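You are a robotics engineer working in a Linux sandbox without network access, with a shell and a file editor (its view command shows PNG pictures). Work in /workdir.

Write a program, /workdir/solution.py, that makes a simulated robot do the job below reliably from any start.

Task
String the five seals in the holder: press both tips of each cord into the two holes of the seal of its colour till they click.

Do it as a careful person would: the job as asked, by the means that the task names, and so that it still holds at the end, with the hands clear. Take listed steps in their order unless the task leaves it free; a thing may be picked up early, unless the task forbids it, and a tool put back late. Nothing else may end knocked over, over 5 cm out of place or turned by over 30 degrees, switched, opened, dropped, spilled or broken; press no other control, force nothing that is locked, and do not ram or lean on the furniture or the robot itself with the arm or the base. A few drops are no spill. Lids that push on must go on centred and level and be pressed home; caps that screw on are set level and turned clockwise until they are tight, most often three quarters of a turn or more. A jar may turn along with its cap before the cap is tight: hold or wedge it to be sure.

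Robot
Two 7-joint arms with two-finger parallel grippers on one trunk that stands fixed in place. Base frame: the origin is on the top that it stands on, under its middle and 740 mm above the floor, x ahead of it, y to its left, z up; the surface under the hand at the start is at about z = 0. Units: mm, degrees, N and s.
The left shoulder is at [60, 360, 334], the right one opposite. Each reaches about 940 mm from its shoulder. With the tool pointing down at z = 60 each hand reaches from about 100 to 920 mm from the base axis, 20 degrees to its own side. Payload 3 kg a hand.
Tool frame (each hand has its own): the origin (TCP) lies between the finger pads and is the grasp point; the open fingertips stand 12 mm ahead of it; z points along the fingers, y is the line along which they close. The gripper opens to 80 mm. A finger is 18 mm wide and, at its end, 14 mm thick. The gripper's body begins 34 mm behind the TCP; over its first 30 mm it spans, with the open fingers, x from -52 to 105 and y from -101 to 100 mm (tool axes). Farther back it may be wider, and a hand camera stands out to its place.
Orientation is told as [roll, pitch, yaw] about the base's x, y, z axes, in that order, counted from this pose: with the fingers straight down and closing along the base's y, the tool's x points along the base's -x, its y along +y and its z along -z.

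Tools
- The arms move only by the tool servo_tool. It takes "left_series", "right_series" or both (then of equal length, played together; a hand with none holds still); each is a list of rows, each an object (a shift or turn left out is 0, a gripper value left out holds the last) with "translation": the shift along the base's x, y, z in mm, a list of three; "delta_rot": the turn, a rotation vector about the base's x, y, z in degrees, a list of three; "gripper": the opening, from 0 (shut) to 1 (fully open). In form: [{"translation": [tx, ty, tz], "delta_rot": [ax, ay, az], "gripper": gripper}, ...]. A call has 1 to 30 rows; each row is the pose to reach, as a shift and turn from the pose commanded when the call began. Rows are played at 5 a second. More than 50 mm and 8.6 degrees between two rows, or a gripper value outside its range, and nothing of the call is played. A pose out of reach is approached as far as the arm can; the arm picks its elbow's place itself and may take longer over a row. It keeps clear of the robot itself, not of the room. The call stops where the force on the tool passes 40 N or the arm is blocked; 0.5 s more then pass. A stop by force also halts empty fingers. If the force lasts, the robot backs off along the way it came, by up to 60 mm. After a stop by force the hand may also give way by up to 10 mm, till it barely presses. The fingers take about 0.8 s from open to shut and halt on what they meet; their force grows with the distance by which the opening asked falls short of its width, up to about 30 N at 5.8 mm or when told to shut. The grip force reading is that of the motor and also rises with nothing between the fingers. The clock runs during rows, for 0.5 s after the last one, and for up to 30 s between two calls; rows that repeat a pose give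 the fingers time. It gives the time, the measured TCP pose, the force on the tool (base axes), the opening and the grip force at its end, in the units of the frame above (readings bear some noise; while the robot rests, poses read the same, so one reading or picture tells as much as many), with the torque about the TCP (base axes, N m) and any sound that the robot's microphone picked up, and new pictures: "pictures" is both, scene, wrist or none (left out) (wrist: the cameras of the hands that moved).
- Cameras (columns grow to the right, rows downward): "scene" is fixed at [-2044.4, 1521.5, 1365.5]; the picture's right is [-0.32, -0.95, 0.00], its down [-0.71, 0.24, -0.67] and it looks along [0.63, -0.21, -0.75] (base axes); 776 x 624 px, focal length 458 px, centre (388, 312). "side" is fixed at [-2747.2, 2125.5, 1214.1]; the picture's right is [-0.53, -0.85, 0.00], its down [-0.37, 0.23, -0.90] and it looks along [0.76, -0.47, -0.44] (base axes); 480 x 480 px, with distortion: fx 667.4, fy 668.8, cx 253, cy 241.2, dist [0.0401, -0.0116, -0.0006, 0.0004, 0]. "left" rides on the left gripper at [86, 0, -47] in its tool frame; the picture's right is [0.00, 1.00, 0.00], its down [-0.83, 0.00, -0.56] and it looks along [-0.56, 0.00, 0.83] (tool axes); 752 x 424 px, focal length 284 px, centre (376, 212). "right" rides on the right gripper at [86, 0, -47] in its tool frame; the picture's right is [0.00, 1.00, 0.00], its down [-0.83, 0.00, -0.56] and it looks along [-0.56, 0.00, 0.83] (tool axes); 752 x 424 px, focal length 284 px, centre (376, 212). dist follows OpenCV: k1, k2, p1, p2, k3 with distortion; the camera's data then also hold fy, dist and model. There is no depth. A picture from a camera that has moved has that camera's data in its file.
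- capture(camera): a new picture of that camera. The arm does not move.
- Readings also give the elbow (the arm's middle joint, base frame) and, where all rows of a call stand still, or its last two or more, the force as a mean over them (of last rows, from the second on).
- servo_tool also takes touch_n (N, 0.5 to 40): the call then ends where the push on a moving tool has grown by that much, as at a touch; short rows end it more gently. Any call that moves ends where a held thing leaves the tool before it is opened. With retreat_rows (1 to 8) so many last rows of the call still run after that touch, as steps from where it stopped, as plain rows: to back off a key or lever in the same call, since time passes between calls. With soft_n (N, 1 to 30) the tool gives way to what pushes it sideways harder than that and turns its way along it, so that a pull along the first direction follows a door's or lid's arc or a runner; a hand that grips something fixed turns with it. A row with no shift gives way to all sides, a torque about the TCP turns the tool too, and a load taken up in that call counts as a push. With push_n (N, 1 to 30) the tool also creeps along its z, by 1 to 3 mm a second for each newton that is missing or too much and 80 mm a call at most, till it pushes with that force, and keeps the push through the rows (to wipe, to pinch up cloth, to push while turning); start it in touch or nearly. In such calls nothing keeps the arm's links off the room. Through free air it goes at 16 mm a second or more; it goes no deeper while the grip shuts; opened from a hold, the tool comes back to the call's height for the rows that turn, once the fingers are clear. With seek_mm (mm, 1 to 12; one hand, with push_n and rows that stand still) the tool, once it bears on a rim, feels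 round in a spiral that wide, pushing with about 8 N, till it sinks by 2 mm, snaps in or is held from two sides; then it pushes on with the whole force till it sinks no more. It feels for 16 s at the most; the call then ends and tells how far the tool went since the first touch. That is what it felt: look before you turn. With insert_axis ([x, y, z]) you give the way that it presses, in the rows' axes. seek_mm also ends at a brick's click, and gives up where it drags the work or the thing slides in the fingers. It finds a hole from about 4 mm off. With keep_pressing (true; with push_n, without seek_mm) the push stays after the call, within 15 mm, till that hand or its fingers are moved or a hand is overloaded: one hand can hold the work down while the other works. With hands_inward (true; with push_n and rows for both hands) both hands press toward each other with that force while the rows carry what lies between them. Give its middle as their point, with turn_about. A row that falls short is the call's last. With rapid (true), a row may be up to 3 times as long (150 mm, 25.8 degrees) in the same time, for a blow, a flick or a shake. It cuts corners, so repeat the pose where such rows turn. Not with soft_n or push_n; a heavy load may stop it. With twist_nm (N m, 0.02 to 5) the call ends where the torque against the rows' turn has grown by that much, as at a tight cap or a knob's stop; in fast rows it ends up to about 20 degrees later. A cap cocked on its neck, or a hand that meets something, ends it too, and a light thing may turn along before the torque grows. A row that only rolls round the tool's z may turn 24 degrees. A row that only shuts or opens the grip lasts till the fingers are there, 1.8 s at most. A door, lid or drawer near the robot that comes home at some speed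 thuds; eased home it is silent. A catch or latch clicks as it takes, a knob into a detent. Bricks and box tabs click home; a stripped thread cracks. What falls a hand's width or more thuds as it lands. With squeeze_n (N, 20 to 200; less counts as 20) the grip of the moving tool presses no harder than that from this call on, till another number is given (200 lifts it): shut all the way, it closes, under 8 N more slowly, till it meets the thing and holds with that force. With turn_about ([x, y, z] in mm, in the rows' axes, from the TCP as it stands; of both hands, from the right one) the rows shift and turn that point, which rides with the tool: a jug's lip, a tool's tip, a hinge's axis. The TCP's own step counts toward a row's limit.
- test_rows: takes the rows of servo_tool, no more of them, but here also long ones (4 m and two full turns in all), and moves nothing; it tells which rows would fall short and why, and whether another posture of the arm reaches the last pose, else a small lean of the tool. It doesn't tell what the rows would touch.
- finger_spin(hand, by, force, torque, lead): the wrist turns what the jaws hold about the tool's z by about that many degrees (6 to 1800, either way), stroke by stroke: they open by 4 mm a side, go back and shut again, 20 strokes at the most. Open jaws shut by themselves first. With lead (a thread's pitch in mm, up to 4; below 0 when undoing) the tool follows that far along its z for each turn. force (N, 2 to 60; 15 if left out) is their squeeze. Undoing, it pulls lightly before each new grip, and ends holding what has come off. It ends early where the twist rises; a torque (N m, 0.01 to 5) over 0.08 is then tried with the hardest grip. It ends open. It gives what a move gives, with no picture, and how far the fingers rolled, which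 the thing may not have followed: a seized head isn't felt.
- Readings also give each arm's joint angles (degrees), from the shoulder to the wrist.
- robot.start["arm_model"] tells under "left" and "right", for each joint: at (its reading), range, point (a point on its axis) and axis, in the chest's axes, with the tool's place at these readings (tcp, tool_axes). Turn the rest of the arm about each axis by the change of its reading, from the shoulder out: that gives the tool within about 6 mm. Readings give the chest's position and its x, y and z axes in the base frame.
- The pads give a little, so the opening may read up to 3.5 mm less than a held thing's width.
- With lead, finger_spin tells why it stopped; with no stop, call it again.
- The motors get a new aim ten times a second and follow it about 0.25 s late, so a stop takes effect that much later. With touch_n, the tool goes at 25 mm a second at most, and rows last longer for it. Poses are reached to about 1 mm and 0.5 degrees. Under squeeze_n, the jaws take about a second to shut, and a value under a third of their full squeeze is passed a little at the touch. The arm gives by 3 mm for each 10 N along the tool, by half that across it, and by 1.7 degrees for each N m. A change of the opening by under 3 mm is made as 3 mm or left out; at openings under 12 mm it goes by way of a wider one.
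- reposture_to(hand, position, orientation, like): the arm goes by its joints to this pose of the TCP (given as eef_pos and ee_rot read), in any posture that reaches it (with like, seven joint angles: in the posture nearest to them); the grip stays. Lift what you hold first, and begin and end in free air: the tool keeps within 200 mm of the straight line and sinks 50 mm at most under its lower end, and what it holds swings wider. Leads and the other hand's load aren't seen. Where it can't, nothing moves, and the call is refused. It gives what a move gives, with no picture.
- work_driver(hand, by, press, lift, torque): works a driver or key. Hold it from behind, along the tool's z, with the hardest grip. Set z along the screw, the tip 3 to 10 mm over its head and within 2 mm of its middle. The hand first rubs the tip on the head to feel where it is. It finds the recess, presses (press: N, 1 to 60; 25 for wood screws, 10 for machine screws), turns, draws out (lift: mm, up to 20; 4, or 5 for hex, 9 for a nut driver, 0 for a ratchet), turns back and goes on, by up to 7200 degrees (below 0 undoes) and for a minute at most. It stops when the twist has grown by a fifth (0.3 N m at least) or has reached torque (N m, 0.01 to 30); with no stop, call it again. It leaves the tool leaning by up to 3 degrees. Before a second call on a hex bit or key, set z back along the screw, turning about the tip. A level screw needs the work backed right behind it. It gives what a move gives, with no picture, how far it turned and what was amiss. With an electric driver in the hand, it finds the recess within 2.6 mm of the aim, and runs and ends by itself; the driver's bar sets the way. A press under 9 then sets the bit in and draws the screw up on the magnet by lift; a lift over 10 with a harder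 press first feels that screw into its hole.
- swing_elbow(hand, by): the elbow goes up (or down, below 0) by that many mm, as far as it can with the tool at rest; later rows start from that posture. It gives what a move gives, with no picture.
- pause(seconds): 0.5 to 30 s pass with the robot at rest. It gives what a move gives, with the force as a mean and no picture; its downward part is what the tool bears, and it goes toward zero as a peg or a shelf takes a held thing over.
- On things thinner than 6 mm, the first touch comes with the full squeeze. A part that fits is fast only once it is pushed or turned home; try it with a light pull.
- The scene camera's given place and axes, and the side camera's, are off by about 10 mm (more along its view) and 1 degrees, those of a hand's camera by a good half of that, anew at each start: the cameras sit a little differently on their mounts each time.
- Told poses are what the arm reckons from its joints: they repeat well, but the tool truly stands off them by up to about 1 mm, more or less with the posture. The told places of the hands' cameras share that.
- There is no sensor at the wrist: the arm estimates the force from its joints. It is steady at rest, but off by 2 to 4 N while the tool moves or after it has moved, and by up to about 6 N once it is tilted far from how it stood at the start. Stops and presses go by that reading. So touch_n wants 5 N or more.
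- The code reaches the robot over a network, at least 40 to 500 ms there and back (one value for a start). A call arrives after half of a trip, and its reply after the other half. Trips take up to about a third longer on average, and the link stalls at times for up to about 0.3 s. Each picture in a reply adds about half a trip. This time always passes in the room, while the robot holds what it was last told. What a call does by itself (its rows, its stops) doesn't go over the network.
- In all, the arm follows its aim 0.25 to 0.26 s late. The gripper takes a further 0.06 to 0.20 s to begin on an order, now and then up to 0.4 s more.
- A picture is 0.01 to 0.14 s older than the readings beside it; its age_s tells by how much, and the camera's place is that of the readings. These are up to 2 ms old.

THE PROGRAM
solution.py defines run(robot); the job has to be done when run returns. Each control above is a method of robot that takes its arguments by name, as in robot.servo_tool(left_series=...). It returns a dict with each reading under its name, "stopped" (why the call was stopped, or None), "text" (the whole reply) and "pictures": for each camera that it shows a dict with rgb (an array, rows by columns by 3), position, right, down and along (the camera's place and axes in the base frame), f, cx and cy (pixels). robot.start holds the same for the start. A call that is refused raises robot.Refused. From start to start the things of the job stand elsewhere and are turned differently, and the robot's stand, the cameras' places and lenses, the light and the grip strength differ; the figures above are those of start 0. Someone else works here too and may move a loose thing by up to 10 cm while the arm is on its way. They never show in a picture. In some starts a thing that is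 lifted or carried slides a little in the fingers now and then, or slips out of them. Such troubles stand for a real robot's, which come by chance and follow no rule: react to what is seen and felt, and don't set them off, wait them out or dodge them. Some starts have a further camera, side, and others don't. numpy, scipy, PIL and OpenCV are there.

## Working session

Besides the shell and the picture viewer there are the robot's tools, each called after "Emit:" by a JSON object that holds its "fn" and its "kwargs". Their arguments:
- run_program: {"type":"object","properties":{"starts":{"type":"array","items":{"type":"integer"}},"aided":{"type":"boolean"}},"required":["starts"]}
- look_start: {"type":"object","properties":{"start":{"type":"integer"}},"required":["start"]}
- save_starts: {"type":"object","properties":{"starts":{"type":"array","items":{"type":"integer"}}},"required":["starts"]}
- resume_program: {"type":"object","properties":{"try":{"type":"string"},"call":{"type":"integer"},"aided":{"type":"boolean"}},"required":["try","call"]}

Start 0 reads:
time_s: 0.0
left_eef_pos: [490.8, 269.0, 264.7]
left_ee_rot: [0.0, 0.0, 0.0]
left_wrist_force: [0.0, 0.0, 0.0]
left_ft_torque: [0.0, 0.0, 0.0]
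left_opening: 79.9
left_grasp_force: 0.0
left_joint angles: [5.9, -13.3, 6.0, 144.1, 1.8, 49.2, 10.5]
left_elbow: [65.9, 351.1, 659.8]
right_eef_pos: [552.9, -87.5, 311.5]
right_ee_rot: [0.0, 0.0, 0.0]
right_wrist_force: [0.0, 0.0, 0.0]
right_ft_torque: [0.0, 0.0, 0.0]
right_opening: 79.9
right_grasp_force: 0.0
right_joint angles: [24.7, 3.8, 4.3, 117.0, -0.3, 59.2, 29.2]
right_elbow: [151.0, -311.1, 644.1]
chest position: [-0.0, -0.1, 334.1]
chest axes: [[1.0, -0.0002, 0.0], [0.0002, 1.0, 0.0], [0.0, 0.0, 1.0]]
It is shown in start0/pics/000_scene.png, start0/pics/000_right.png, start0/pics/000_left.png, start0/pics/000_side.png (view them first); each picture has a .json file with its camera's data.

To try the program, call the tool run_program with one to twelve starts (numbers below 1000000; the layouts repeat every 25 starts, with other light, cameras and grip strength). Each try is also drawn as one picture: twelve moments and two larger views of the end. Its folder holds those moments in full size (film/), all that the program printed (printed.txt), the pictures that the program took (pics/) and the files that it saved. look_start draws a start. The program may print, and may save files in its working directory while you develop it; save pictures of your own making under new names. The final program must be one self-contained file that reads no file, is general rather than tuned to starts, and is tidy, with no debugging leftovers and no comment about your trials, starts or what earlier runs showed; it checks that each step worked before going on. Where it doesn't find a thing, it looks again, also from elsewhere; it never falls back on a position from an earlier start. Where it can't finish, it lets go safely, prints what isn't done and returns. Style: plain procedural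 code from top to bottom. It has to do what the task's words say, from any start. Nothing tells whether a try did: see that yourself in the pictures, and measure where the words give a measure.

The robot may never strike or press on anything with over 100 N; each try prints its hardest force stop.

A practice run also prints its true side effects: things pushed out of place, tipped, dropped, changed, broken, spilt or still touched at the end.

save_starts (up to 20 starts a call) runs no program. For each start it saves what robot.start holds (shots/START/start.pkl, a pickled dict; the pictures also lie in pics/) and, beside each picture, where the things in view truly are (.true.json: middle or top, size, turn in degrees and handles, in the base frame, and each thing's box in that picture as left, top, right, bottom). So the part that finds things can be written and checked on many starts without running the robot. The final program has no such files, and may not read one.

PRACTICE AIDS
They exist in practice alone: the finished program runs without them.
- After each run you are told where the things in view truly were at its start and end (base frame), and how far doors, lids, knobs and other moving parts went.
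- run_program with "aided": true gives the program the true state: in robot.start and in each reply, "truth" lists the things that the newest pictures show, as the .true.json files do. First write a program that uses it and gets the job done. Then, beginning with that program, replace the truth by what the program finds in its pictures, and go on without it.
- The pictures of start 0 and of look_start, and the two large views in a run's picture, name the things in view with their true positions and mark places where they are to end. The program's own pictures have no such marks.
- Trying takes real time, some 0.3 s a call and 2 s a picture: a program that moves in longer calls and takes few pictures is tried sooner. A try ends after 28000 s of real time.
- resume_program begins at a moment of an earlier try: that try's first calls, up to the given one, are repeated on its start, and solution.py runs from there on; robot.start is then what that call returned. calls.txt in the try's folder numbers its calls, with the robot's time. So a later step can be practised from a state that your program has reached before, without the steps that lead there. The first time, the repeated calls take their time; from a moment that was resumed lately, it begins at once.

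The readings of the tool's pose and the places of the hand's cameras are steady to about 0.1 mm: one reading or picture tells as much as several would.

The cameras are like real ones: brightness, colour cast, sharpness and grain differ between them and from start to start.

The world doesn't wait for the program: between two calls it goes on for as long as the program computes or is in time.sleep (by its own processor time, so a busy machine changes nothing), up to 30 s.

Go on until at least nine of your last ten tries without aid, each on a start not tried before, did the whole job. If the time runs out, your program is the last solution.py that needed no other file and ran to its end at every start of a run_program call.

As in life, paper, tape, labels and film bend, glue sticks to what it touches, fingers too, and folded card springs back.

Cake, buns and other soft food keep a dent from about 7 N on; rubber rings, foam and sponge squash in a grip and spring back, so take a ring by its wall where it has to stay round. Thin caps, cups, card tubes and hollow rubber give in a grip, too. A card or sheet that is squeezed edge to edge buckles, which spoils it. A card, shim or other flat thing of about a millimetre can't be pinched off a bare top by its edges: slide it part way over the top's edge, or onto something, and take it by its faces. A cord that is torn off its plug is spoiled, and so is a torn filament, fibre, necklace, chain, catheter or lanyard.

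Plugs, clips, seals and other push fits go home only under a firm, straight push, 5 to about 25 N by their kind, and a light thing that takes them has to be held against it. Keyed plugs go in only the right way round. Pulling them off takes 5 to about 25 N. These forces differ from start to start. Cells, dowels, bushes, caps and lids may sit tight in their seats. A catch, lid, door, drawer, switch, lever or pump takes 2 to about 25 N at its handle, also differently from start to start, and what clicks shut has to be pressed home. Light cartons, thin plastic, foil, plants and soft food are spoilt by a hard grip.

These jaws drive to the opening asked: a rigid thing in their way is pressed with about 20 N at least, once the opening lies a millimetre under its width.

```bash
cd /workdir; ls -laR . | head -50; cat start0/pics/*.json; nproc; free -g; python3 -c "import cv2, numpy, scipy; print(cv2.__version__, numpy.__version__, scipy.__version__)"
```

```text
.:
total 16
drwxr-xr-x  4 agent agent 4096 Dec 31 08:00 .
drwxr-xr-x 22 root  root  4096 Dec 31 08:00 ..
drwxr-xr-x  2 agent agent 4096 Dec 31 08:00 pics
drwxr-xr-x  3 agent agent 4096 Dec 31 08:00 start0

./pics:
total 8
drwxr-xr-x 2 agent agent 4096 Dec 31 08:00 .
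drwxr-xr-x 4 agent agent 4096 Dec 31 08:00 ..

./start0:
total 12
drwxr-xr-x 3 agent agent 4096 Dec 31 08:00 .
drwxr-xr-x 4 agent agent 4096 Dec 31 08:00 ..
drwxr-xr-x 2 agent agent 4096 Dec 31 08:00 pics

./start0/pics:
total 1536
drwxr-xr-x 2 agent agent   4096 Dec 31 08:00 .
drwxr-xr-x 3 agent agent   4096 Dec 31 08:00 ..
-rw-r--r-- 1 agent agent    193 Jan  1  1970 000_left.json
-rw-r--r-- 1 agent agent 302055 Jan  1  1970 000_left.png
-rw-r--r-- 1 agent agent    191 Jan  1  1970 000_right.json
-rw-r--r-- 1 agent agent 351211 Jan  1  1970 000_right.png
-rw-r--r-- 1 agent agent    199 Jan  1  1970 000_scene.json
-rw-r--r-- 1 agent agent 591721 Jan  1  1970 000_scene.png
-rw-r--r-- 1 agent agent    279 Jan  1  1970 000_side.json
-rw-r--r-- 1 agent agent 298200 Jan  1  1970 000_side.png
{"position": [404.9, 269.3, 312.1], "right": [-0.0007, 1.0, 0.0017], "down": [0.8274, -0.0005, 0.5617], "along": [0.5617, 0.0018, -0.8274], "f": 283.8, "cx": 376.0, "cy": 212.0, "age_s": 0.036}{"position": [467.4, -88.2, 358.6], "right": [-0.0003, 1.0, 0.0012], "down": [0.827, -0.0004, 0.5622], "along": [0.5623, 0.0012, -0.827], "f": 283.8, "cx": 376.0, "cy": 212.0, "age_s": 0.042}{"position": [-2044.4, 1521.5, 1365.5], "right": [-0.3182, -0.948, 0.0], "down": [-0.7073, 0.2374, -0.6659], "along": [0.6312, -0.2119, -0.7461], "f": 457.7, "cx": 388.0, "cy": 312.0, "age_s": 0.061}{"position": [-2747.2, 2125.5, 1214.1], "right": [-0.5276, -0.8495, 0.0], "down": [-0.3706, 0.2302, -0.8998], "along": [0.7644, -0.4747, -0.4363], "f": 667.4, "cx": 253.0, "cy": 241.2, "fy": 668.8, "dist": [0.0401, -0.0116, -0.0006, 0.0004, 0], "model": "radial", "age_s": 0.075}2
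               total        used        free      shared  buff/cache   available
Mem:               3           0           3           0           0           3
Swap:              0           0           0
4.12.0 2.3.5 1.16.1
```

View /workdir/start0/pics/000_scene.png

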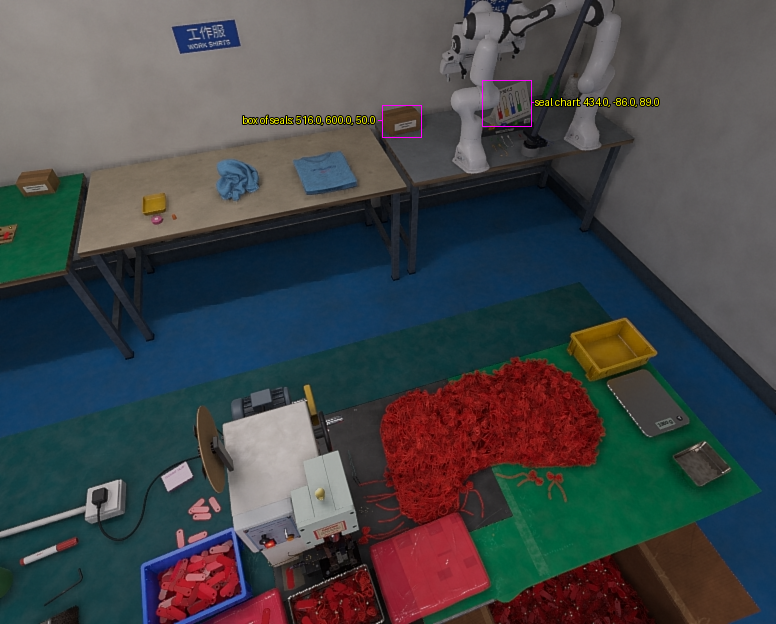

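View /workdir/start0/pics/000_right.png

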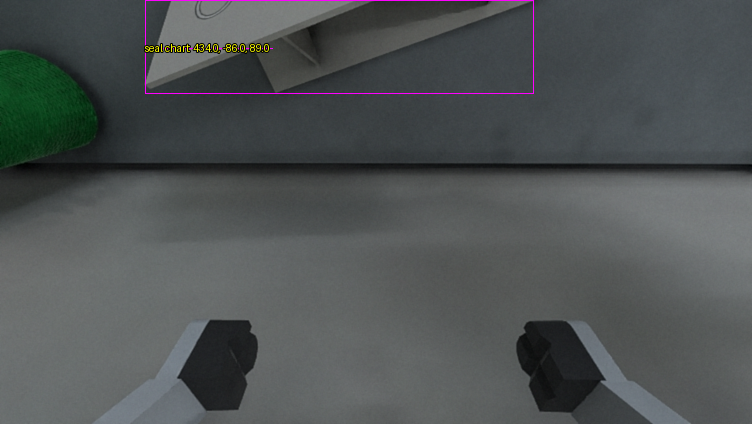

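View /workdir/start0/pics/000_left.png

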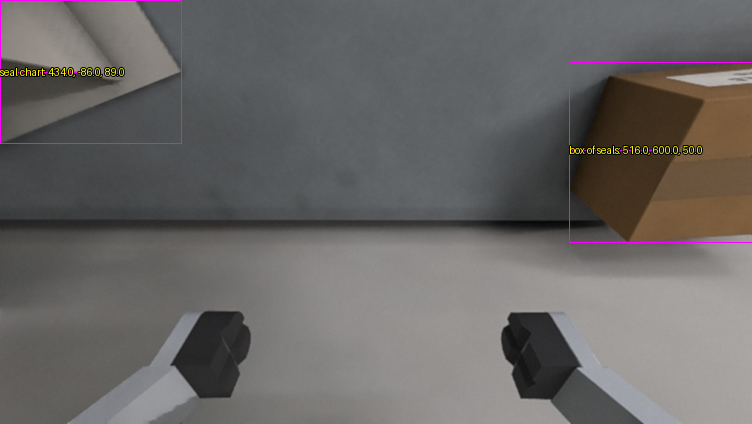

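View /workdir/start0/pics/000_side.png

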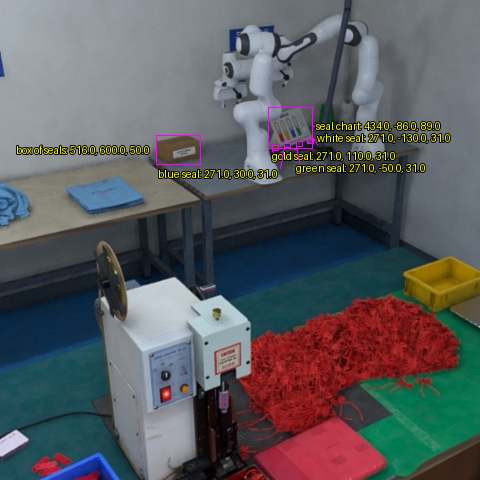

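Emit:
{"fn": "save_starts", "kwargs": {"starts": [0,1,2,3,4,5,6,7,8,9,10,11]}}

```text
shots/0: start.pkl, pics/000_scene.true.json, pics/000_right.true.json, pics/000_left.true.json, pics/000_side.true.json
shots/1: start.pkl, pics/000_scene.true.json, pics/000_right.true.json, pics/000_left.true.json, pics/000_side.true.json
shots/2: start.pkl, pics/000_scene.true.json, pics/000_right.true.json, pics/000_left.true.json, pics/000_side.true.json
shots/3: start.pkl, pics/000_scene.true.json, pics/000_right.true.json, pics/000_left.true.json, pics/000_side.true.json
shots/4: start.pkl, pics/000_scene.true.json, pics/000_right.true.json, pics/000_left.true.json, pics/000_side.true.json
shots/5: start.pkl, pics/000_scene.true.json, pics/000_right.true.json, pics/000_left.true.json, pics/000_side.true.json
shots/6: start.pkl, pics/000_scene.true.json, pics/000_right.true.json, pics/000_left.true.json, pics/000_side.true.json
shots/7: start.pkl, pics/000_scene.true.json, pics/000_right.true.json, pics/000_left.true.json, pics/000_side.true.json
shots/8: start.pkl, pics/000_scene.true.json, pics/000_right.true.json, pics/000_left.true.json, pics/000_side.true.json
shots/9: start.pkl, pics/000_scene.true.json, pics/000_right.true.json, pics/000_left.true.json, pics/000_side.true.json
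shots/10: start.pkl, pics/000_scene.true.json, pics/000_right.true.json, pics/000_left.true.json, pics/000_side.true.json
shots/11: start.pkl, pics/000_scene.true.json, pics/000_right.true.json, pics/000_left.true.json, pics/000_side.true.json
```

Emit:
{"fn": "look_start", "kwargs": {"start": 1}}

```text
time_s: 0.0
left_eef_pos: [556.4, -60.1, 294.0]
left_ee_rot: [0.0, 0.0, 0.0]
left_wrist_force: [0.0, 0.0, 0.0]
left_ft_torque: [0.0, 0.0, 0.0]
left_opening: 80.0
left_grasp_force: 0.0
left_joint angles: [33.7, 19.7, 7.4, 97.8, -2.8, 62.7, 42.0]
left_elbow: [207.2, 249.0, 604.0]
right_eef_pos: [345.3, -457.8, 309.3]
right_ee_rot: [0.0, 0.0, 0.0]
right_wrist_force: [0.0, 0.0, 0.0]
right_ft_torque: [0.0, 0.0, 0.0]
right_opening: 80.0
right_grasp_force: 0.1
right_joint angles: [5.7, -48.9, -23.5, 161.3, -19.2, 66.4, -2.4]
right_elbow: [-123.9, -411.1, 599.0]
chest position: [0.0, -0.2, 333.8]
chest axes: [[1.0, 0.0, 0.0], [0.0, 1.0, 0.0], [0.0, 0.0, 1.0]]
pictures: runs/002_start1/pics/000_scene.png, runs/002_start1/pics/000_right.png, runs/002_start1/pics/000_left.png, runs/002_start1/pics/000_side.png
```

```bash
cd /workdir; for s in 0 1 2; do for c in scene side left right; do echo "== $s $c"; cat shots/$s/pics/000_$c.true.json; echo; done; done | cut -c1-3000; python3 -c "
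import pickle
d=pickle.load(open('shots/0/start.pkl','rb'))
for k,v in d.items():
    if k!='pictures': print(k, v)
print({k:list(v.keys()) for k,v in d['pictures'].items()})
"
```

```text
== 0 scene
{"time_s": 0.0, "things": [{"name": "seal chart", "centre": [434.0, -86.0, 89.0], "size": [300.0, 143.0, 179.0], "yaw": -72.0, "tilt": 0, "foot_top_z": [0.0, 179.0], "box": [482, 80, 531, 126]}, {"name": "gold seal", "centre": [271.0, 110.0, 31.0], "size": [36.0, 11.0, 46.0], "yaw": -90.0, "tilt": 0, "foot_top_z": [8.0, 54.0]}, {"name": "box of seals", "centre": [516.0, 600.0, 50.0], "size": [200.0, 130.0, 100.0], "yaw": -85.0, "tilt": 0, "foot_top_z": [0.0, 100.0], "box": [382, 105, 421, 137]}, {"name": "green seal", "centre": [271.0, -50.0, 31.0], "size": [36.0, 11.0, 46.0], "yaw": -90.0, "tilt": 0, "foot_top_z": [8.0, 54.0]}, {"name": "white seal", "centre": [271.0, -130.0, 31.0], "size": [36.0, 11.0, 46.0], "yaw": -90.0, "tilt": 0, "foot_top_z": [8.0, 54.0]}, {"name": "blue seal", "centre": [271.0, 30.0, 31.0], "size": [36.0, 11.0, 46.0], "yaw": -90.0, "tilt": 0, "foot_top_z": [8.0, 54.0]}]}
== 0 side
{"time_s": 0.0, "things": [{"name": "seal chart", "centre": [434.0, -86.0, 89.0], "size": [300.0, 143.0, 179.0], "yaw": -72.0, "tilt": 0, "foot_top_z": [0.0, 179.0], "box": [268, 107, 312, 148]}, {"name": "gold seal", "centre": [271.0, 110.0, 31.0], "size": [36.0, 11.0, 46.0], "yaw": -90.0, "tilt": 0, "foot_top_z": [8.0, 54.0], "box": [272, 145, 278, 150]}, {"name": "box of seals", "centre": [516.0, 600.0, 50.0], "size": [200.0, 130.0, 100.0], "yaw": -85.0, "tilt": 0, "foot_top_z": [0.0, 100.0], "box": [156, 135, 200, 164]}, {"name": "green seal", "centre": [271.0, -50.0, 31.0], "size": [36.0, 11.0, 46.0], "yaw": -90.0, "tilt": 0, "foot_top_z": [8.0, 54.0], "box": [296, 141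, 302, 146]}, {"name": "white seal", "centre": [271.0, -130.0, 31.0], "size": [36.0, 11.0, 46.0], "yaw": -90.0, "tilt": 0, "foot_top_z": [8.0, 54.0], "box": [307, 138, 313, 143]}, {"name": "blue seal", "centre": [271.0, 30.0, 31.0], "size": [36.0, 11.0, 46.0], "yaw": -90.0, "tilt": 0, "foot_top_z": [8.0, 54.0], "box": [284, 143, 290, 147]}]}
== 0 left
{"time_s": 0.0, "things": [{"name": "seal chart", "centre": [434.0, -86.0, 89.0], "size": [300.0, 143.0, 179.0], "yaw": -72.0, "tilt": 0, "foot_top_z": [0.0, 179.0], "box": [0, 0, 181, 143]}, {"name": "gold seal", "centre": [271.0, 110.0, 31.0], "size": [36.0, 11.0, 46.0], "yaw": -90.0, "tilt": 0, "foot_top_z": [8.0, 54.0]}, {"name": "box of seals", "centre": [516.0, 600.0, 50.0], "size": [200.0, 130.0, 100.0], "yaw": -85.0, "tilt": 0, "foot_top_z": [0.0, 100.0], "box": [569, 62, 752, 242]}, {"name": "green seal", "centre": [271.0, -50.0, 31.0], "size": [36.0, 11.0, 46.0], "yaw": -90.0, "tilt": 0, "foot_top_z": [8.0, 54.0]}, {"name": "white seal", "centre": [271.0, -130.0, 31.0], "size": [36.0, 11.0, 46.0], "yaw": -90.0, "tilt": 0, "foot_top_z": [8.0, 54.0]}, {"name": "blue seal", "centre": [271.0, 30.0, 31.0], "size": [36.0, 11.0, 46.0], "yaw": -90.0, "tilt": 0, "foot_top_z": [8.0, 54.0]}]}
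== 0 right
{"time_s": 0.0, "things": [{"name": "seal chart", "centre": [434.0, -86.0, 89.0], "size": [300.0, 143.0, 179.0], "yaw": -72.0, "tilt": 0, "foot_top_z": [0.0, 179.0], "box": [145, 0, 533, 93]}, {"name": "gold seal", "centre": [271.0, 110.0, 31.0], "size": [36.0, 11.0, 46.0], "yaw": -90.0, "tilt": 0, "foot_top_z": [8.0, 54.0]}, {"name": "box of seals", "centre": [516.0, 600.0, 50.0], "size": [200.0, 130.0, 100.0], "yaw": -85.0, "tilt": 0, "foot_top_z": [0.0, 100.0]}, {"name": "green seal", "centre": [271.0, -50.0, 31.0], "size": [36.0, 11.0, 46.0], "yaw": -90.0, "tilt": 0, "foot_top_z": [8.0, 54.0]}, {"name": "white seal", "centre": [271.0, -130.0, 31.0], "size": [36.0, 11.0, 46.0], "yaw": -90.0, "tilt": 0, "foot_top_z": [8.0, 54.0]}, {"name": "blue seal", "centre": [271.0, 30.0, 31.0], "size": [36.0, 11.0, 46.0], "yaw": -90.0, "tilt": 0, "foot_top_z": [8.0, 54.0]}]}
== 1 scene
{"time_s": 0.0, "things": [{"name": "seal chart", "centre": [487.0, 49.0, 89.0], "size": [300.0, 143.0, 179.0], "yaw": -66.0, "tilt": 0, "foot_top_z": [0.0, 179.0], "box": [495, 86, 543, 136]}, {"name": "green cord cone", "centre": [556.0, -570.0, 84.0], "size": [104.0, 104.0, 168.0], "yaw": -90.0, "tilt": 0, "foot_top_z": [0.0, 168.0], "box": [601, 83, 624, 114]}, {"name": "white seal", "centre": [271.0, -230.0, 31.0], "size": [36.0, 11.0, 46.0], "yaw": -90.0, "tilt": 0, "foot_top_z": [8.0, 54.0], "box": [572, 132, 580, 137]}, {"name": "white cord cone", "centre": [506.0, -690.0, 84.0], "size": [104.0, 104.0, 168.0], "yaw": -90.0, "tilt": 0, "foot_top_z": [0.0, 168.0]}, {"name": "blue seal", "centre": [271.0, -70.0, 31.0], "size": [36.0, 11.0, 46.0], "yaw": -90.0, "tilt": 0, "foot_top_z": [8.0, 54.0], "box": [545, 134, 553, 139]}, {"name": "gold seal", "centre": [271.0, 10.0, 31.0], "size":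 [36.0, 11.0, 46.0], "yaw": -90.0, "tilt": 0, "foot_top_z": [8.0, 54.0]}, {"name": "green seal", "centre": [271.0, -150.0, 31.0], "size": [36.0, 11.0, 46.0], "yaw": -90.0, "tilt": 0, "foot_top_z": [8.0, 54.0]}, {"name": "red seal", "centre": [271.0, 90.0, 31.0], "size": [36.0, 11.0, 46.0], "yaw": -90.0, "tilt": 0, "foot_top_z": [8.0, 54.0]}]}
== 1 side
{"time_s": 0.0, "things": [{"name": "seal chart", "centre": [487.0, 49.0, 89.0], "size": [300.0, 143.0, 179.0], "yaw": -66.0, "tilt": 0, "foot_top_z": [0.0, 179.0], "box": [327, 147, 367, 184]}, {"name": "green cord cone", "centre": [556.0, -570.0, 84.0], "size": [104.0, 104.0, 168.0], "yaw": -90.0, "tilt": 0, "foot_top_z": [0.0, 168.0], "box": [414, 145, 429, 171]}, {"name": "white seal", "centre": [271.0, -230.0, 31.0], "size": [36.0, 11.0, 46.0], "yaw": -90.0, "tilt": 0, "foot_top_z": [8.0, 54.0]}, {"name": "white cord cone", "centre": [506.0, -690.0, 84.0], "size": [104.0, 104.0, 168.0], "yaw": -90.0, "tilt": 0, "foot_top_z": [0.0, 168.0]}, {"name": "blue seal", "centre": [271.0, -70.0, 31.0], "size": [36.0, 11.0, 46.0], "yaw": -90.0, "tilt": 0, "foot_top_z": [8.0, 54.0]}, {"name": "gold seal", "centre": [271.0, 10.0, 31.0], "size": [36.0, 11.0, 46.0], "yaw": -90.0, "tilt": 0, "foot_top_z": [8.0, 54.0], "box": [362, 178, 368, 182]}, {"name": "green seal", "centre": [271.0, -150.0, 31.0], "size": [36.0, 11.0, 46.0], "yaw": -90.0, "tilt": 0, "foot_top_z": [8.0, 54.0]}, {"name": "red seal", "centre": [271.0, 90.0, 31.0], "size": [36.0, 11.0, 46.0], "yaw": -90.0, "tilt": 0, "foot_top_z": [8.0, 54.0], "box": [350, 179, 356, 183]}]}
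== 1 left
{"time_s": 0.0, "things": [{"name": "seal chart", "centre": [487.0, 49.0, 89.0], "size": [300.0, 143.0, 179.0], "yaw": -66.0, "tilt": 0, "foot_top_z": [0.0, 179.0], "box": [312, 0, 752, 201]}, {"name": "green cord cone", "centre": [556.0, -570.0, 84.0], "size": [104.0, 104.0, 168.0], "yaw": -90.0, "tilt": 0, "foot_top_z": [0.0, 168.0]}, {"name": "white seal", "centre": [271.0, -230.0, 31.0], "size": [36.0, 11.0, 46.0], "yaw": -90.0, "tilt": 0, "foot_top_z": [8.0, 54.0]}, {"name": "white cord cone", "centre": [506.0, -690.0, 84.0], "size": [104.0, 104.0, 168.0], "yaw": -90.0, "tilt": 0, "foot_top_z": [0.0, 168.0]}, {"name": "blue seal", "centre": [271.0, -70.0, 31.0], "size": [36.0, 11.0, 46.0], "yaw": -90.0, "tilt": 0, "foot_top_z": [8.0, 54.0]}, {"name": "gold seal", "centre": [271.0, 10.0, 31.0], "size": [36.0, 11.0, 46.0], "yaw": -90.0, "tilt": 0, "foot_top_z": [8.0, 54.0]}, {"name": "green seal", "centre": [271.0, -150.0, 31.0], "size": [36.0, 11.0, 46.0], "yaw": -90.0, "tilt": 0, "foot_top_z": [8.0, 54.0]}, {"name": "red seal", "centre": [271.0, 90.0, 31.0], "size": [36.0, 11.0, 46.0], "yaw": -90.0, "tilt": 0, "foot_top_z": [8.0, 54.0]}]}
== 1 right
{"time_s": 0.0, "things": [{"name": "seal chart", "centre": [487.0, 49.0, 89.0], "size": [300.0, 143.0, 179.0], "yaw": -66.0, "tilt": 0, "foot_top_z": [0.0, 179.0], "box": [613, 158, 752, 352]}, {"name": "green cord cone", "centre": [556.0, -570.0, 84.0], "size": [104.0, 104.0, 168.0], "yaw": -90.0, "tilt": 0, "foot_top_z": [0.0, 168.0], "box": [256, 213, 343, 336]}, {"name": "white seal", "centre": [271.0, -230.0, 31.0], "size": [36.0, 11.0, 46.0], "yaw": -90.0, "tilt": 0, "foot_top_z": [8.0, 54.0], "box": [601, 18, 663, 33]}, {"name": "white cord cone", "centre": [506.0, -690.0, 84.0], "size": [104.0, 104.0,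 168.0], "yaw": -90.0, "tilt": 0, "foot_top_z": [0.0, 168.0], "box": [131, 183, 260, 308]}, {"name": "blue seal", "centre": [271.0, -70.0, 31.0], "size": [36.0, 11.0, 46.0], "yaw": -90.0, "tilt": 0, "foot_top_z": [8.0, 54.0]}, {"name": "gold seal", "centre": [271.0, 10.0, 31.0], "size": [36.0, 11.0, 46.0], "yaw": -90.0, "tilt": 0, "foot_top_z": [8.0, 54.0]}, {"name": "green seal", "centre": [271.0, -150.0, 31.0], "size": [36.0, 11.0, 46.0], "yaw": -90.0, "tilt": 0, "foot_top_z": [8.0, 54.0], "box": [685, 18, 752, 32]}, {"name": "red seal", "centre": [271.0, 90.0, 31.0], "size": [36.0, 11.0, 46.0], "yaw": -90.0, "tilt": 0, "foot_top_z": [8.0, 54.0]}]}
== 2 scene
{"time_s": 0.0, "things": [{"name": "green cord cone", "centre": [556.0, -570.0, 84.0], "size": [104.0, 104.0, 168.0], "yaw": -90.0, "tilt": 0, "foot_top_z": [0.0, 168.0], "box": [397, 48, 410, 74]}, {"name": "white cord cone", "centre": [506.0, -690.0, 84.0], "size": [104.0, 104.0, 168.0], "yaw": -90.0, "tilt": 0, "foot_top_z": [0.0, 168.0], "box": [412, 45, 422, 71]}, {"name": "seal chart", "centre": [453.0, 5.0, 89.0], "size": [300.0, 143.0, 179.0], "yaw": -67.0, "tilt": 0, "foot_top_z": [0.0, 179.0], "box": [338, 70, 373, 118]}, {"name": "gold seal", "centre": [271.0, 10.0, 31.0], "size": [36.0, 11.0, 46.0], "yaw": -90.0, "tilt": 0, "foot_top_z": [8.0, 54.0]}]}
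== 2 side
{"time_s": 0.0, "things": [{"name": "green cord cone", "centre": [556.0, -570.0, 84.0], "size": [104.0, 104.0, 168.0], "yaw": -90.0, "tilt": 0, "foot_top_z": [0.0, 168.0], "box": [300, 54, 312, 81]}, {"name": "white cord cone", "centre": [506.0, -690.0, 84.0], "size": [104.0, 104.0, 168.0], "yaw": -90.0, "tilt": 0, "foot_top_z": [0.0, 168.0], "box": [315, 56, 329, 80]}, {"name": "seal chart", "centre": [453.0, 5.0, 89.0], "size": [300.0, 143.0, 179.0], "yaw": -67.0, "tilt": 0, "foot_top_z": [0.0, 179.0], "box": [232, 69, 268, 103]}, {"name": "gold seal", "centre": [271.0, 10.0, 31.0], "size": [36.0, 11.0, 46.0], "yaw": -90.0, "tilt": 0, "foot_top_z": [8.0, 54.0], "box": [261, 96, 266, 101]}]}
== 2 left
{"time_s": 0.0, "things": [{"name": "green cord cone", "centre": [556.0, -570.0, 84.0], "size": [104.0, 104.0, 168.0], "yaw": -90.0, "tilt": 0, "foot_top_z": [0.0, 168.0], "box": [0, 84, 24, 142]}, {"name": "white cord cone", "centre": [506.0, -690.0, 84.0], "size": [104.0, 104.0, 168.0], "yaw": -90.0, "tilt": 0, "foot_top_z": [0.0, 168.0]}, {"name": "seal chart", "centre": [453.0, 5.0, 89.0], "size": [300.0, 143.0, 179.0], "yaw": -67.0, "tilt": 0, "foot_top_z": [0.0, 179.0], "box": [280, 0, 577, 126]}, {"name": "gold seal", "centre": [271.0, 10.0, 31.0], "size": [36.0, 11.0, 46.0], "yaw": -90.0, "tilt": 0, "foot_top_z": [8.0, 54.0]}]}
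== 2 right
{"time_s": 0.0, "things": [{"name": "green cord cone", "centre": [556.0, -570.0, 84.0], "size": [104.0, 104.0, 168.0], "yaw": -90.0, "tilt": 0, "foot_top_z": [0.0, 168.0], "box": [309, 164, 395, 298]}, {"name": "white cord cone", "centre": [506.0, -690.0, 84.0], "size": [104.0, 104.0, 168.0], "yaw": -90.0, "tilt": 0, "foot_top_z": [0.0, 168.0], "box": [161, 124, 301, 262]}, {"name": "seal chart", "centre": [453.0, 5.0, 89.0], "size": [300.0, 143.0, 179.0], "yaw": -67.0, "tilt": 0, "foot_top_z": [0.0, 179.0], "box": [680, 97, 752, 207]}, {"name": "gold seal", "centre": [271.0, 10.0, 31.0], "size": [36.0, 11.0, 46.0], "yaw": -90.0, "tilt": 0, "foot_top_z": [8.0, 54.0]}]}
stopped None
text time_s: 0.0
left_eef_pos: [490.8, 269.0, 264.7]
left_ee_rot: [0.0, 0.0, 0.0]
left_wrist_force: [0.0, 0.0, 0.0]
left_ft_torque: [0.0, 0.0, 0.0]
left_opening: 79.9
left_grasp_force: 0.0
left_joint angles: [5.9, -13.3, 6.0, 144.1, 1.8, 49.2, 10.5]
left_elbow: [65.9, 351.1, 659.8]
right_eef_pos: [552.9, -87.5, 311.5]
right_ee_rot: [0.0, 0.0, 0.0]
right_wrist_force: [0.0, 0.0, 0.0]
right_ft_torque: [0.0, 0.0, 0.0]
right_opening: 79.9
right_grasp_force: 0.0
right_joint angles: [24.7, 3.8, 4.3, 117.0, -0.3, 59.2, 29.2]
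right_elbow: [151.0, -311.1, 644.1]
chest position: [-0.0, -0.1, 334.1]
chest axes: [[1.0, -0.0002, 0.0], [0.0002, 1.0, 0.0], [0.0, 0.0, 1.0]]
time_s 0.0
left_eef_pos [490.8, 269.0, 264.7]
left_ee_rot [0.0, 0.0, 0.0]
left_wrist_force [0.0, 0.0, 0.0]
left_ft_torque [0.0, 0.0, 0.0]
left_opening 79.9
left_grasp_force 0.0
left_joint angles [5.9, -13.3, 6.0, 144.1, 1.8, 49.2, 10.5]
left_elbow [65.9, 351.1, 659.8]
right_eef_pos [552.9, -87.5, 311.5]
right_ee_rot [0.0, 0.0, 0.0]
right_wrist_force [0.0, 0.0, 0.0]
right_ft_torque [0.0, 0.0, 0.0]
right_opening 79.9
right_grasp_force 0.0
right_joint angles [24.7, 3.8, 4.3, 117.0, -0.3, 59.2, 29.2]
right_elbow [151.0, -311.1, 644.1]
chest position [-0.0, -0.1, 334.1]
chest axes [[1.0, -0.0002, 0.0], [0.0002, 1.0, 0.0], [0.0, 0.0, 1.0]]
arm_model {'left': {'at': [5.85, -13.3, 6.04, 144.08, 1.81, 49.17, 10.54], 'range': [[-164.0, 164.0], [-99.0, 99.0], [-164.0, 164.0], [6.0, 174.0], [-164.0, 164.0], [-33.0, 179.0], [-209.0, 119.0]], 'point': [[60.0, 360.0, 0.0], [60.0, 360.0, 0.0], [-12.3, 367.4, 307.6], [66.2, 350.6, 326.4], [404.4, 285.1, 137.7], [404.4, 285.1, 137.7], [490.9, 269.0, 30.7]], 'axis': [[0.0, 0.0, -1.0], [0.1019, 0.9948, 0.0], [0.2288, -0.0234, -0.9732], [0.2032, 0.9788, 0.0242], [-0.7438, 0.1383, 0.6539], [0.183, 0.9831, 0.0003], [0.0002, -0.0003, 1.0]], 'slides': [False, False, False, False, False, False, False], 'tcp': [490.9, 269.1, -69.3], 'tool_axes': [[-1.0, 0.0001, 0.0002], [0.0001, 1.0, 0.0003], [-0.0002, 0.0003, -1.0]]}, 'right': {'at': [24.66, 3.75, 4.34, 117.02, -0.33, 59.21, 29.18], 'range': [[-164.0, 164.0], [-99.0, 99.0], [-164.0, 164.0], [6.0, 174.0], [-164.0, 164.0], [-33.0, 179.0], [-209.0, 119.0]], 'point': [[60.0, -360.0, 0.0], [60.0, -360.0, 0.0], [78.8, -351.4, 315.4], [150.8, -311.5, 310.0], [476.0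, -130.5, 184.5], [476.0, -130.5, 184.5], [552.9, -87.6, 77.5]], 'axis': [[0.0, 0.0, 1.0], [-0.4172, 0.9088, 0.0], [0.0595, 0.0273, 0.9979], [-0.4847, 0.8747, 0.005], [0.7504, 0.4187, -0.5115], [-0.4872, 0.8733, 0.0], [0.0004, 0.0003, -1.0]], 'slides': [False, False, False, False, False, False, False], 'tcp': [553.0, -87.6, -22.5], 'tool_axes': [[-1.0, 0.0005, -0.0004], [0.0005, 1.0, 0.0003], [0.0004, 0.0003, -1.0]]}}
{'scene': ['position', 'right', 'down', 'along', 'f', 'cx', 'cy', 'age_s', 'rgb'], 'right': ['position', 'right', 'down', 'along', 'f', 'cx', 'cy', 'age_s', 'rgb'], 'left': ['position', 'right', 'down', 'along', 'f', 'cx', 'cy', 'age_s', 'rgb'], 'side': ['position', 'right', 'down', 'along', 'f', 'cx', 'cy', 'fy', 'dist', 'model', 'age_s', 'rgb']}
```

View /workdir/runs/002_start1/pics/000_scene.png

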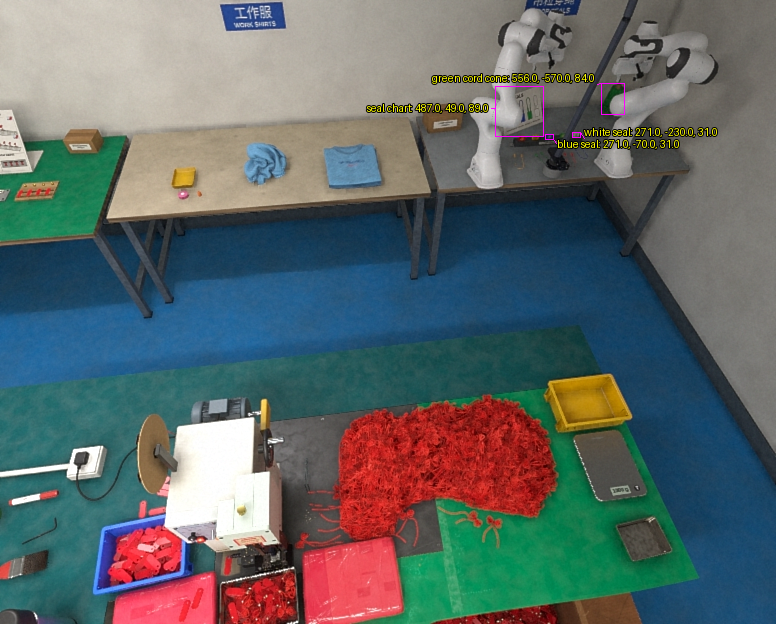

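View /workdir/runs/002_start1/pics/000_side.png

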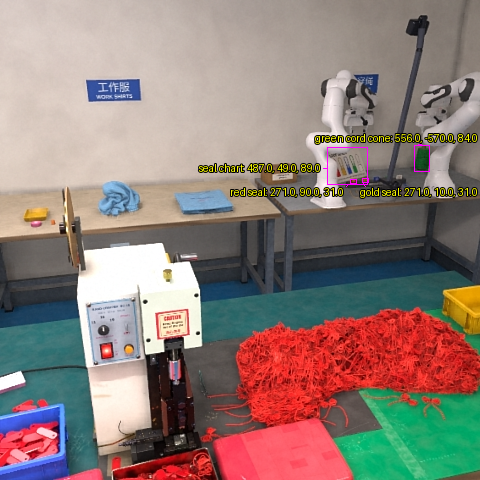

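```bash
cd /workdir; cat > /tmp/z.py <<'E'
import pickle, numpy as np, cv2, json
tiles=[]
for s in range(12):
    d=pickle.load(open(f'shots/{s}/start.pkl','rb'))
    t=json.load(open(f'shots/{s}/pics/000_scene.true.json'))
    print(s, d['left_eef_pos'], d['right_eef_pos'], d['arm_model']['left']['point'][0], d['chest position'], list(d['pictures']))
    for x in t['things']: print('    ',x['name'],x.get('centre'),x.get('size'),x.get('yaw'), {k:v for k,v in x.items() if k not in('name','centre','size','yaw','tilt','foot_top_z','box')})
    p=d['pictures']['scene']
    q=np.array([200,0,150])-np.array(p['position'])
    u=p['cx']+p['f']*q@p['right']/(q@p['along']); v=p['cy']+p['f']*q@p['down']/(q@p['along'])
    im=cv2.getRectSubPix(p['rgb'],(160,140),(float(u),float(v)))
    tiles.append(cv2.resize(im,None,fx=3,fy=3,interpolation=cv2.INTER_CUBIC))
im=np.vstack([np.hstack(tiles[i*4:i*4+4]) for i in range(3)])
cv2.imwrite('/tmp/z.png',im[...,::-1])
E
python3 /tmp/z.py
```

```text
0 [490.8, 269.0, 264.7] [552.9, -87.5, 311.5] [60.0, 360.0, 0.0] [-0.0, -0.1, 334.1] ['scene', 'right', 'left', 'side']
     seal chart [434.0, -86.0, 89.0] [300.0, 143.0, 179.0] -72.0 {}
     gold seal [271.0, 110.0, 31.0] [36.0, 11.0, 46.0] -90.0 {}
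     box of seals [516.0, 600.0, 50.0] [200.0, 130.0, 100.0] -85.0 {}
     green seal [271.0, -50.0, 31.0] [36.0, 11.0, 46.0] -90.0 {}
     white seal [271.0, -130.0, 31.0] [36.0, 11.0, 46.0] -90.0 {}
     blue seal [271.0, 30.0, 31.0] [36.0, 11.0, 46.0] -90.0 {}
1 [556.4, -60.1, 294.0] [345.3, -457.8, 309.3] [60.0, 360.0, 0.0] [0.0, -0.2, 333.8] ['scene', 'right', 'left', 'side']
     seal chart [487.0, 49.0, 89.0] [300.0, 143.0, 179.0] -66.0 {}
     green cord cone [556.0, -570.0, 84.0] [104.0, 104.0, 168.0] -90.0 {}
     white seal [271.0, -230.0, 31.0] [36.0, 11.0, 46.0] -90.0 {}
     white cord cone [506.0, -690.0, 84.0] [104.0, 104.0, 168.0] -90.0 {}
     blue seal [271.0, -70.0, 31.0] [36.0, 11.0, 46.0] -90.0 {}
     gold seal [271.0, 10.0, 31.0] [36.0, 11.0, 46.0] -90.0 {}
     green seal [271.0, -150.0, 31.0] [36.0, 11.0, 46.0] -90.0 {}
     red seal [271.0, 90.0, 31.0] [36.0, 11.0, 46.0] -90.0 {}
2 [555.8, -66.6, 349.1] [435.6, -541.9, 287.5] [60.0, 360.0, 0.0] [0.0, 0.1, 333.8] ['scene', 'right', 'left', 'side']
     green cord cone [556.0, -570.0, 84.0] [104.0, 104.0, 168.0] -90.0 {}
     white cord cone [506.0, -690.0, 84.0] [104.0, 104.0, 168.0] -90.0 {}
     seal chart [453.0, 5.0, 89.0] [300.0, 143.0, 179.0] -67.0 {}
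     gold seal [271.0, 10.0, 31.0] [36.0, 11.0, 46.0] -90.0 {}
3 [569.0, 369.5, 350.7] [556.2, -66.0, 328.9] [60.0, 360.0, 0.0] [-0.2, -0.1, 334.1] ['scene', 'right', 'left', 'side']
     red cord [132.0, -40.0, 2.0] None None {'corners': [[190.0, -32.0, 4.0], [90.0, -19.0, 1.0], [85.0, -44.0, 1.0], [183.0, -70.0, 4.0]], 'top_z': 4.0}
     gold cord [47.0, 220.0, 2.0] None None {'corners': [[106.0, 211.0, 4.0], [13.0, 252.0, 1.0], [1.0, 229.0, 1.0], [88.0, 177.0, 4.0]], 'top_z': 4.0}
     blue cord [70.0, -163.0, 2.0] None None {'corners': [[128.0, -173.0, 4.0], [122.0, -135.0, 4.0], [23.0, -157.0, 1.0], [27.0, -182.0, 1.0]], 'top_z': 4.0}
     green cord [151.0, 143.0, 2.0] None None {'corners': [[202.0, 185.0, 4.0], [195.0, 186.0, 4.0], [108.0, 125.0, 1.0], [122.0, 104.0, 1.0]], 'top_z': 4.0}
     white cord [95.0, 63.0, 2.0] None None {'corners': [[154.0, 71.0, 4.0], [53.0, 84.0, 1.0], [48.0, 59.0, 1.0], [146.0, 33.0, 4.0]], 'top_z': 4.0}
     seal chart [443.0, 131.0, 89.0] [300.0, 143.0, 179.0] -84.0 {}
     box of seals [516.0, 600.0, 50.0] [200.0, 130.0, 100.0] -85.0 {}
     green seal [271.0, -50.0, 31.0] [36.0, 11.0, 46.0] -90.0 {}
     white seal [271.0, -130.0, 31.0] [36.0, 11.0, 46.0] -90.0 {}
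     blue seal [271.0, 30.0, 31.0] [36.0, 11.0, 46.0] -90.0 {}
     gold seal [271.0, 110.0, 31.0] [36.0, 11.0, 46.0] -90.0 {}
4 [541.3, 155.3, 349.4] [497.7, -254.6, 261.7] [60.0, 360.0, 0.0] [0.1, 0.1, 333.9] ['scene', 'right', 'left', 'side']
     red cord [116.0, -116.0, 2.0] None None {'corners': [[173.0, -101.0, 4.0], [72.0, -100.0, 1.0], [70.0, -125.0, 1.0], [170.0, -139.0, 4.0]], 'top_z': 4.0}
     blue cord [79.0, -180.0, 2.0] None None {'corners': [[138.0, -177.0, 4.0], [40.0, -155.0, 1.0], [32.0, -179.0, 1.0], [127.0, -214.0, 4.0]], 'top_z': 4.0}
     seal chart [532.0, 30.0, 89.0] [300.0, 143.0, 179.0] -95.0 {}
     green cord cone [556.0, -520.0, 84.0] [104.0, 104.0, 168.0] -90.0 {}
     white seal [271.0, -180.0, 31.0] [36.0, 11.0, 46.0] -90.0 {}
     green seal [271.0, -100.0, 31.0] [36.0, 11.0, 46.0] -90.0 {}
     blue seal [271.0, -20.0, 31.0] [36.0, 11.0, 46.0] -90.0 {}
     gold seal [271.0, 60.0, 31.0] [36.0, 11.0, 46.0] -90.0 {}
     white cord cone [506.0, -640.0, 84.0] [104.0, 104.0, 168.0] -90.0 {}
5 [422.3, 330.7, 355.1] [541.7, -122.4, 354.1] [60.0, 360.0, 0.0] [0.0, -0.0, 334.1] ['scene', 'right', 'left', 'side']
     seal chart [463.0, 23.0, 89.0] [300.0, 143.0, 179.0] -117.0 {}
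     red seal [271.0, 190.0, 31.0] [36.0, 11.0, 46.0] -90.0 {}
     box of seals [516.0, 600.0, 50.0] [200.0, 130.0, 100.0] -85.0 {}
     gold seal [271.0, 110.0, 31.0] [36.0, 11.0, 46.0] -90.0 {}
     white seal [271.0, -130.0, 31.0] [36.0, 11.0, 46.0] -90.0 {}
     green seal [271.0, -50.0, 31.0] [36.0, 11.0, 46.0] -90.0 {}
     green cord cone [556.0, -470.0, 84.0] [104.0, 104.0, 168.0] -90.0 {}
6 [549.3, 109.3, 267.2] [562.2, -338.6, 298.3] [60.0, 360.0, 0.0] [0.1, -0.0, 333.9] ['scene', 'right', 'left', 'side']
     seal chart [442.0, 71.0, 89.0] [300.0, 143.0, 179.0] -98.0 {}
     green cord cone [556.0, -520.0, 84.0] [104.0, 104.0, 168.0] -90.0 {}
     red seal [271.0, 140.0, 31.0] [36.0, 11.0, 46.0] -90.0 {}
     white cord cone [506.0, -640.0, 84.0] [104.0, 104.0, 168.0] -90.0 {}
     blue seal [271.0, -20.0, 31.0] [36.0, 11.0, 46.0] -90.0 {}
     green seal [271.0, -100.0, 31.0] [36.0, 11.0, 46.0] -90.0 {}
     white seal [271.0, -180.0, 31.0] [36.0, 11.0, 46.0] -90.0 {}
7 [558.4, -41.8, 337.3] [367.9, -414.2, 261.3] [60.0, 360.0, 0.0] [0.2, 0.2, 334.0] ['scene', 'right', 'left', 'side']
     red cord [135.0, -199.0, 2.0] None None {'corners': [[190.0, -179.0, 4.0], [166.0, -149.0, 4.0], [92.0, -218.0, 1.0], [108.0, -237.0, 1.0]], 'top_z': 4.0}
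     red cord tip [176.0, -141.0, 4.0] [8.0, 8.0, 29.0] -51.0 {}
     gold cord [59.0, 133.0, 2.0] None None {'corners': [[118.0, 130.0, 4.0], [22.0, 162.0, 1.0], [12.0, 139.0, 1.0], [103.0, 94.0, 4.0]], 'top_z': 4.0}
     gold cord tip [129.0, 125.0, 4.0] [8.0, 8.0, 29.0] -112.0 {}
     gold cord tip [114.0, 89.0, 4.0] [8.0, 8.0, 29.0] -112.0 {}
     blue cord [47.0, -195.0, 2.0] None None {'corners': [[105.0, -210.0, 4.0], [17.0, -159.0, 1.0], [3.0, -180.0, 1.0], [83.0, -243.0, 4.0]], 'top_z': 4.0}
     green cord [138.0, 62.0, 2.0] None None {'corners': [[197.0, 54.0, 4.0], [189.0, 92.0, 4.0], [91.0, 65.0, 1.0], [96.0, 40.0, 1.0]], 'top_z': 4.0}
     white cord [124.0, -95.0, 2.0] None None {'corners': [[183.0, -104.0, 4.0], [175.0, -66.0, 4.0], [77.0, -91.0, 1.0], [82.0, -116.0, 1.0]], 'top_z': 4.0}
     green cord cone [556.0, -570.0, 84.0] [104.0, 104.0, 168.0] -90.0 {}
     white seal [271.0, -230.0, 31.0] [36.0, 11.0, 46.0] -90.0 {}
     seal chart [406.0, 22.0, 89.0] [300.0, 143.0, 179.0] -83.0 {}
     white cord cone [506.0, -690.0, 84.0] [104.0, 104.0, 168.0] -90.0 {}
     green seal [271.0, -150.0, 31.0] [36.0, 11.0, 46.0] -90.0 {}
     blue seal [271.0, -70.0, 31.0] [36.0, 11.0, 46.0] -90.0 {}
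     gold seal [271.0, 10.0, 31.0] [36.0, 11.0, 46.0] -90.0 {}
     red seal [271.0, 90.0, 31.0] [36.0, 11.0, 46.0] -90.0 {}
8 [488.5, 372.4, 317.9] [548.0, -112.0, 283.4] [60.0, 360.0, 0.0] [-0.1, -0.2, 333.9] ['scene', 'right', 'left', 'side']
     red cord [113.0, -65.0, 2.0] None None {'corners': [[172.0, -67.0, 4.0], [161.0, -30.0, 4.0], [66.0, -66.0, 1.0], [73.0, -90.0, 1.0]], 'top_z': 4.0}
     red cord tip [173.0, -26.0, 4.0] [8.0, 8.0, 29.0] -73.0 {}
     red cord tip [184.0, -64.0, 4.0] [8.0, 8.0, 29.0] -73.0 {}
     gold cord [30.0, 174.0, 2.0] None None {'corners': [[86.0, 154.0, 4.0], [86.0, 193.0, 4.0], [-15.0, 186.0, 1.0], [-15.0, 161.0, 1.0]], 'top_z': 4.0}
     gold cord tip [98.0, 193.0, 4.0] [8.0, 8.0, 29.0] -90.0 {}
     gold cord tip [98.0, 154.0, 4.0] [8.0, 8.0, 29.0] -90.0 {}
     blue cord [72.0, -183.0, 2.0] None None {'corners': [[130.0, -171.0, 4.0], [111.0, -138.0, 4.0], [27.0, -195.0, 1.0], [40.0, -217.0, 1.0]], 'top_z': 4.0}
     blue cord tip [121.0, -131.0, 4.0] [8.0, 8.0, 29.0] -59.0 {}
     blue cord tip [141.0, -165.0, 4.0] [8.0, 8.0, 29.0] -59.0 {}
     green cord [86.0, 107.0, 2.0] None None {'corners': [[144.0, 116.0, 4.0], [43.0, 127.0, 1.0], [39.0, 102.0, 1.0], [138.0, 78.0, 4.0]], 'top_z': 4.0}
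     green cord tip [156.0, 114.0, 4.0] [8.0, 8.0, 29.0] -100.0 {}
     green cord tip [150.0, 76.0, 4.0] [8.0, 8.0, 29.0] -100.0 {}
     white cord [145.0, 30.0, 2.0] None None {'corners': [[204.0, 20.0, 4.0], [197.0, 58.0, 4.0], [99.0, 35.0, 1.0], [103.0, 10.0, 1.0]], 'top_z': 4.0}
     white cord tip [210.0, 60.0, 4.0] [8.0, 8.0, 29.0] -81.0 {}
     white cord tip [216.0, 22.0, 4.0] [8.0, 8.0, 29.0] -81.0 {}
     seal chart [408.0, 84.0, 89.0] [300.0, 143.0, 179.0] -93.0 {}
9 [518.9, 307.0, 311.9] [545.2, -162.0, 250.1] [60.0, 360.0, 0.0] [-0.2, 0.0, 334.0] ['scene', 'right', 'left', 'side']
     seal chart [489.0, -19.0, 89.0] [300.0, 143.0, 179.0] -86.0 {}
     white seal [271.0, -130.0, 31.0] [36.0, 11.0, 46.0] -90.0 {}
     green cord cone [556.0, -470.0, 84.0] [104.0, 104.0, 168.0] -90.0 {}
     green seal [271.0, -50.0, 31.0] [36.0, 11.0, 46.0] -90.0 {}
     box of seals [516.0, 600.0, 50.0] [200.0, 130.0, 100.0] -85.0 {}
     red seal [271.0, 190.0, 31.0] [36.0, 11.0, 46.0] -90.0 {}
     blue seal [271.0, 30.0, 31.0] [36.0, 11.0, 46.0] -90.0 {}
10 [545.4, 308.9, 263.9] [586.3, -143.8, 312.9] [60.0, 360.0, 0.0] [0.0, -0.1, 333.9] ['scene', 'right', 'left', 'side']
     seal chart [459.0, -83.0, 89.0] [300.0, 143.0, 179.0] -66.0 {}
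     box of seals [516.0, 600.0, 50.0] [200.0, 130.0, 100.0] -85.0 {}
     red seal [271.0, 190.0, 31.0] [36.0, 11.0, 46.0] -90.0 {}
     green cord cone [556.0, -470.0, 84.0] [104.0, 104.0, 168.0] -90.0 {}
     gold seal [271.0, 110.0, 31.0] [36.0, 11.0, 46.0] -90.0 {}
     green seal [271.0, -50.0, 31.0] [36.0, 11.0, 46.0] -90.0 {}
11 [543.6, 392.5, 302.0] [536.3, -161.1, 290.8] [60.0, 360.0, 0.0] [0.1, -0.0, 334.0] ['scene', 'right', 'left', 'side']
     seal chart [443.0, 32.0, 89.0] [300.0, 143.0, 179.0] -76.0 {}
     box of seals [516.0, 600.0, 50.0] [200.0, 130.0, 100.0] -85.0 {}
     green cord cone [556.0, -470.0, 84.0] [104.0, 104.0, 168.0] -90.0 {}
     green seal [271.0, -50.0, 31.0] [36.0, 11.0, 46.0] -90.0 {}
     blue seal [271.0, 30.0, 31.0] [36.0, 11.0, 46.0] -90.0 {}
```

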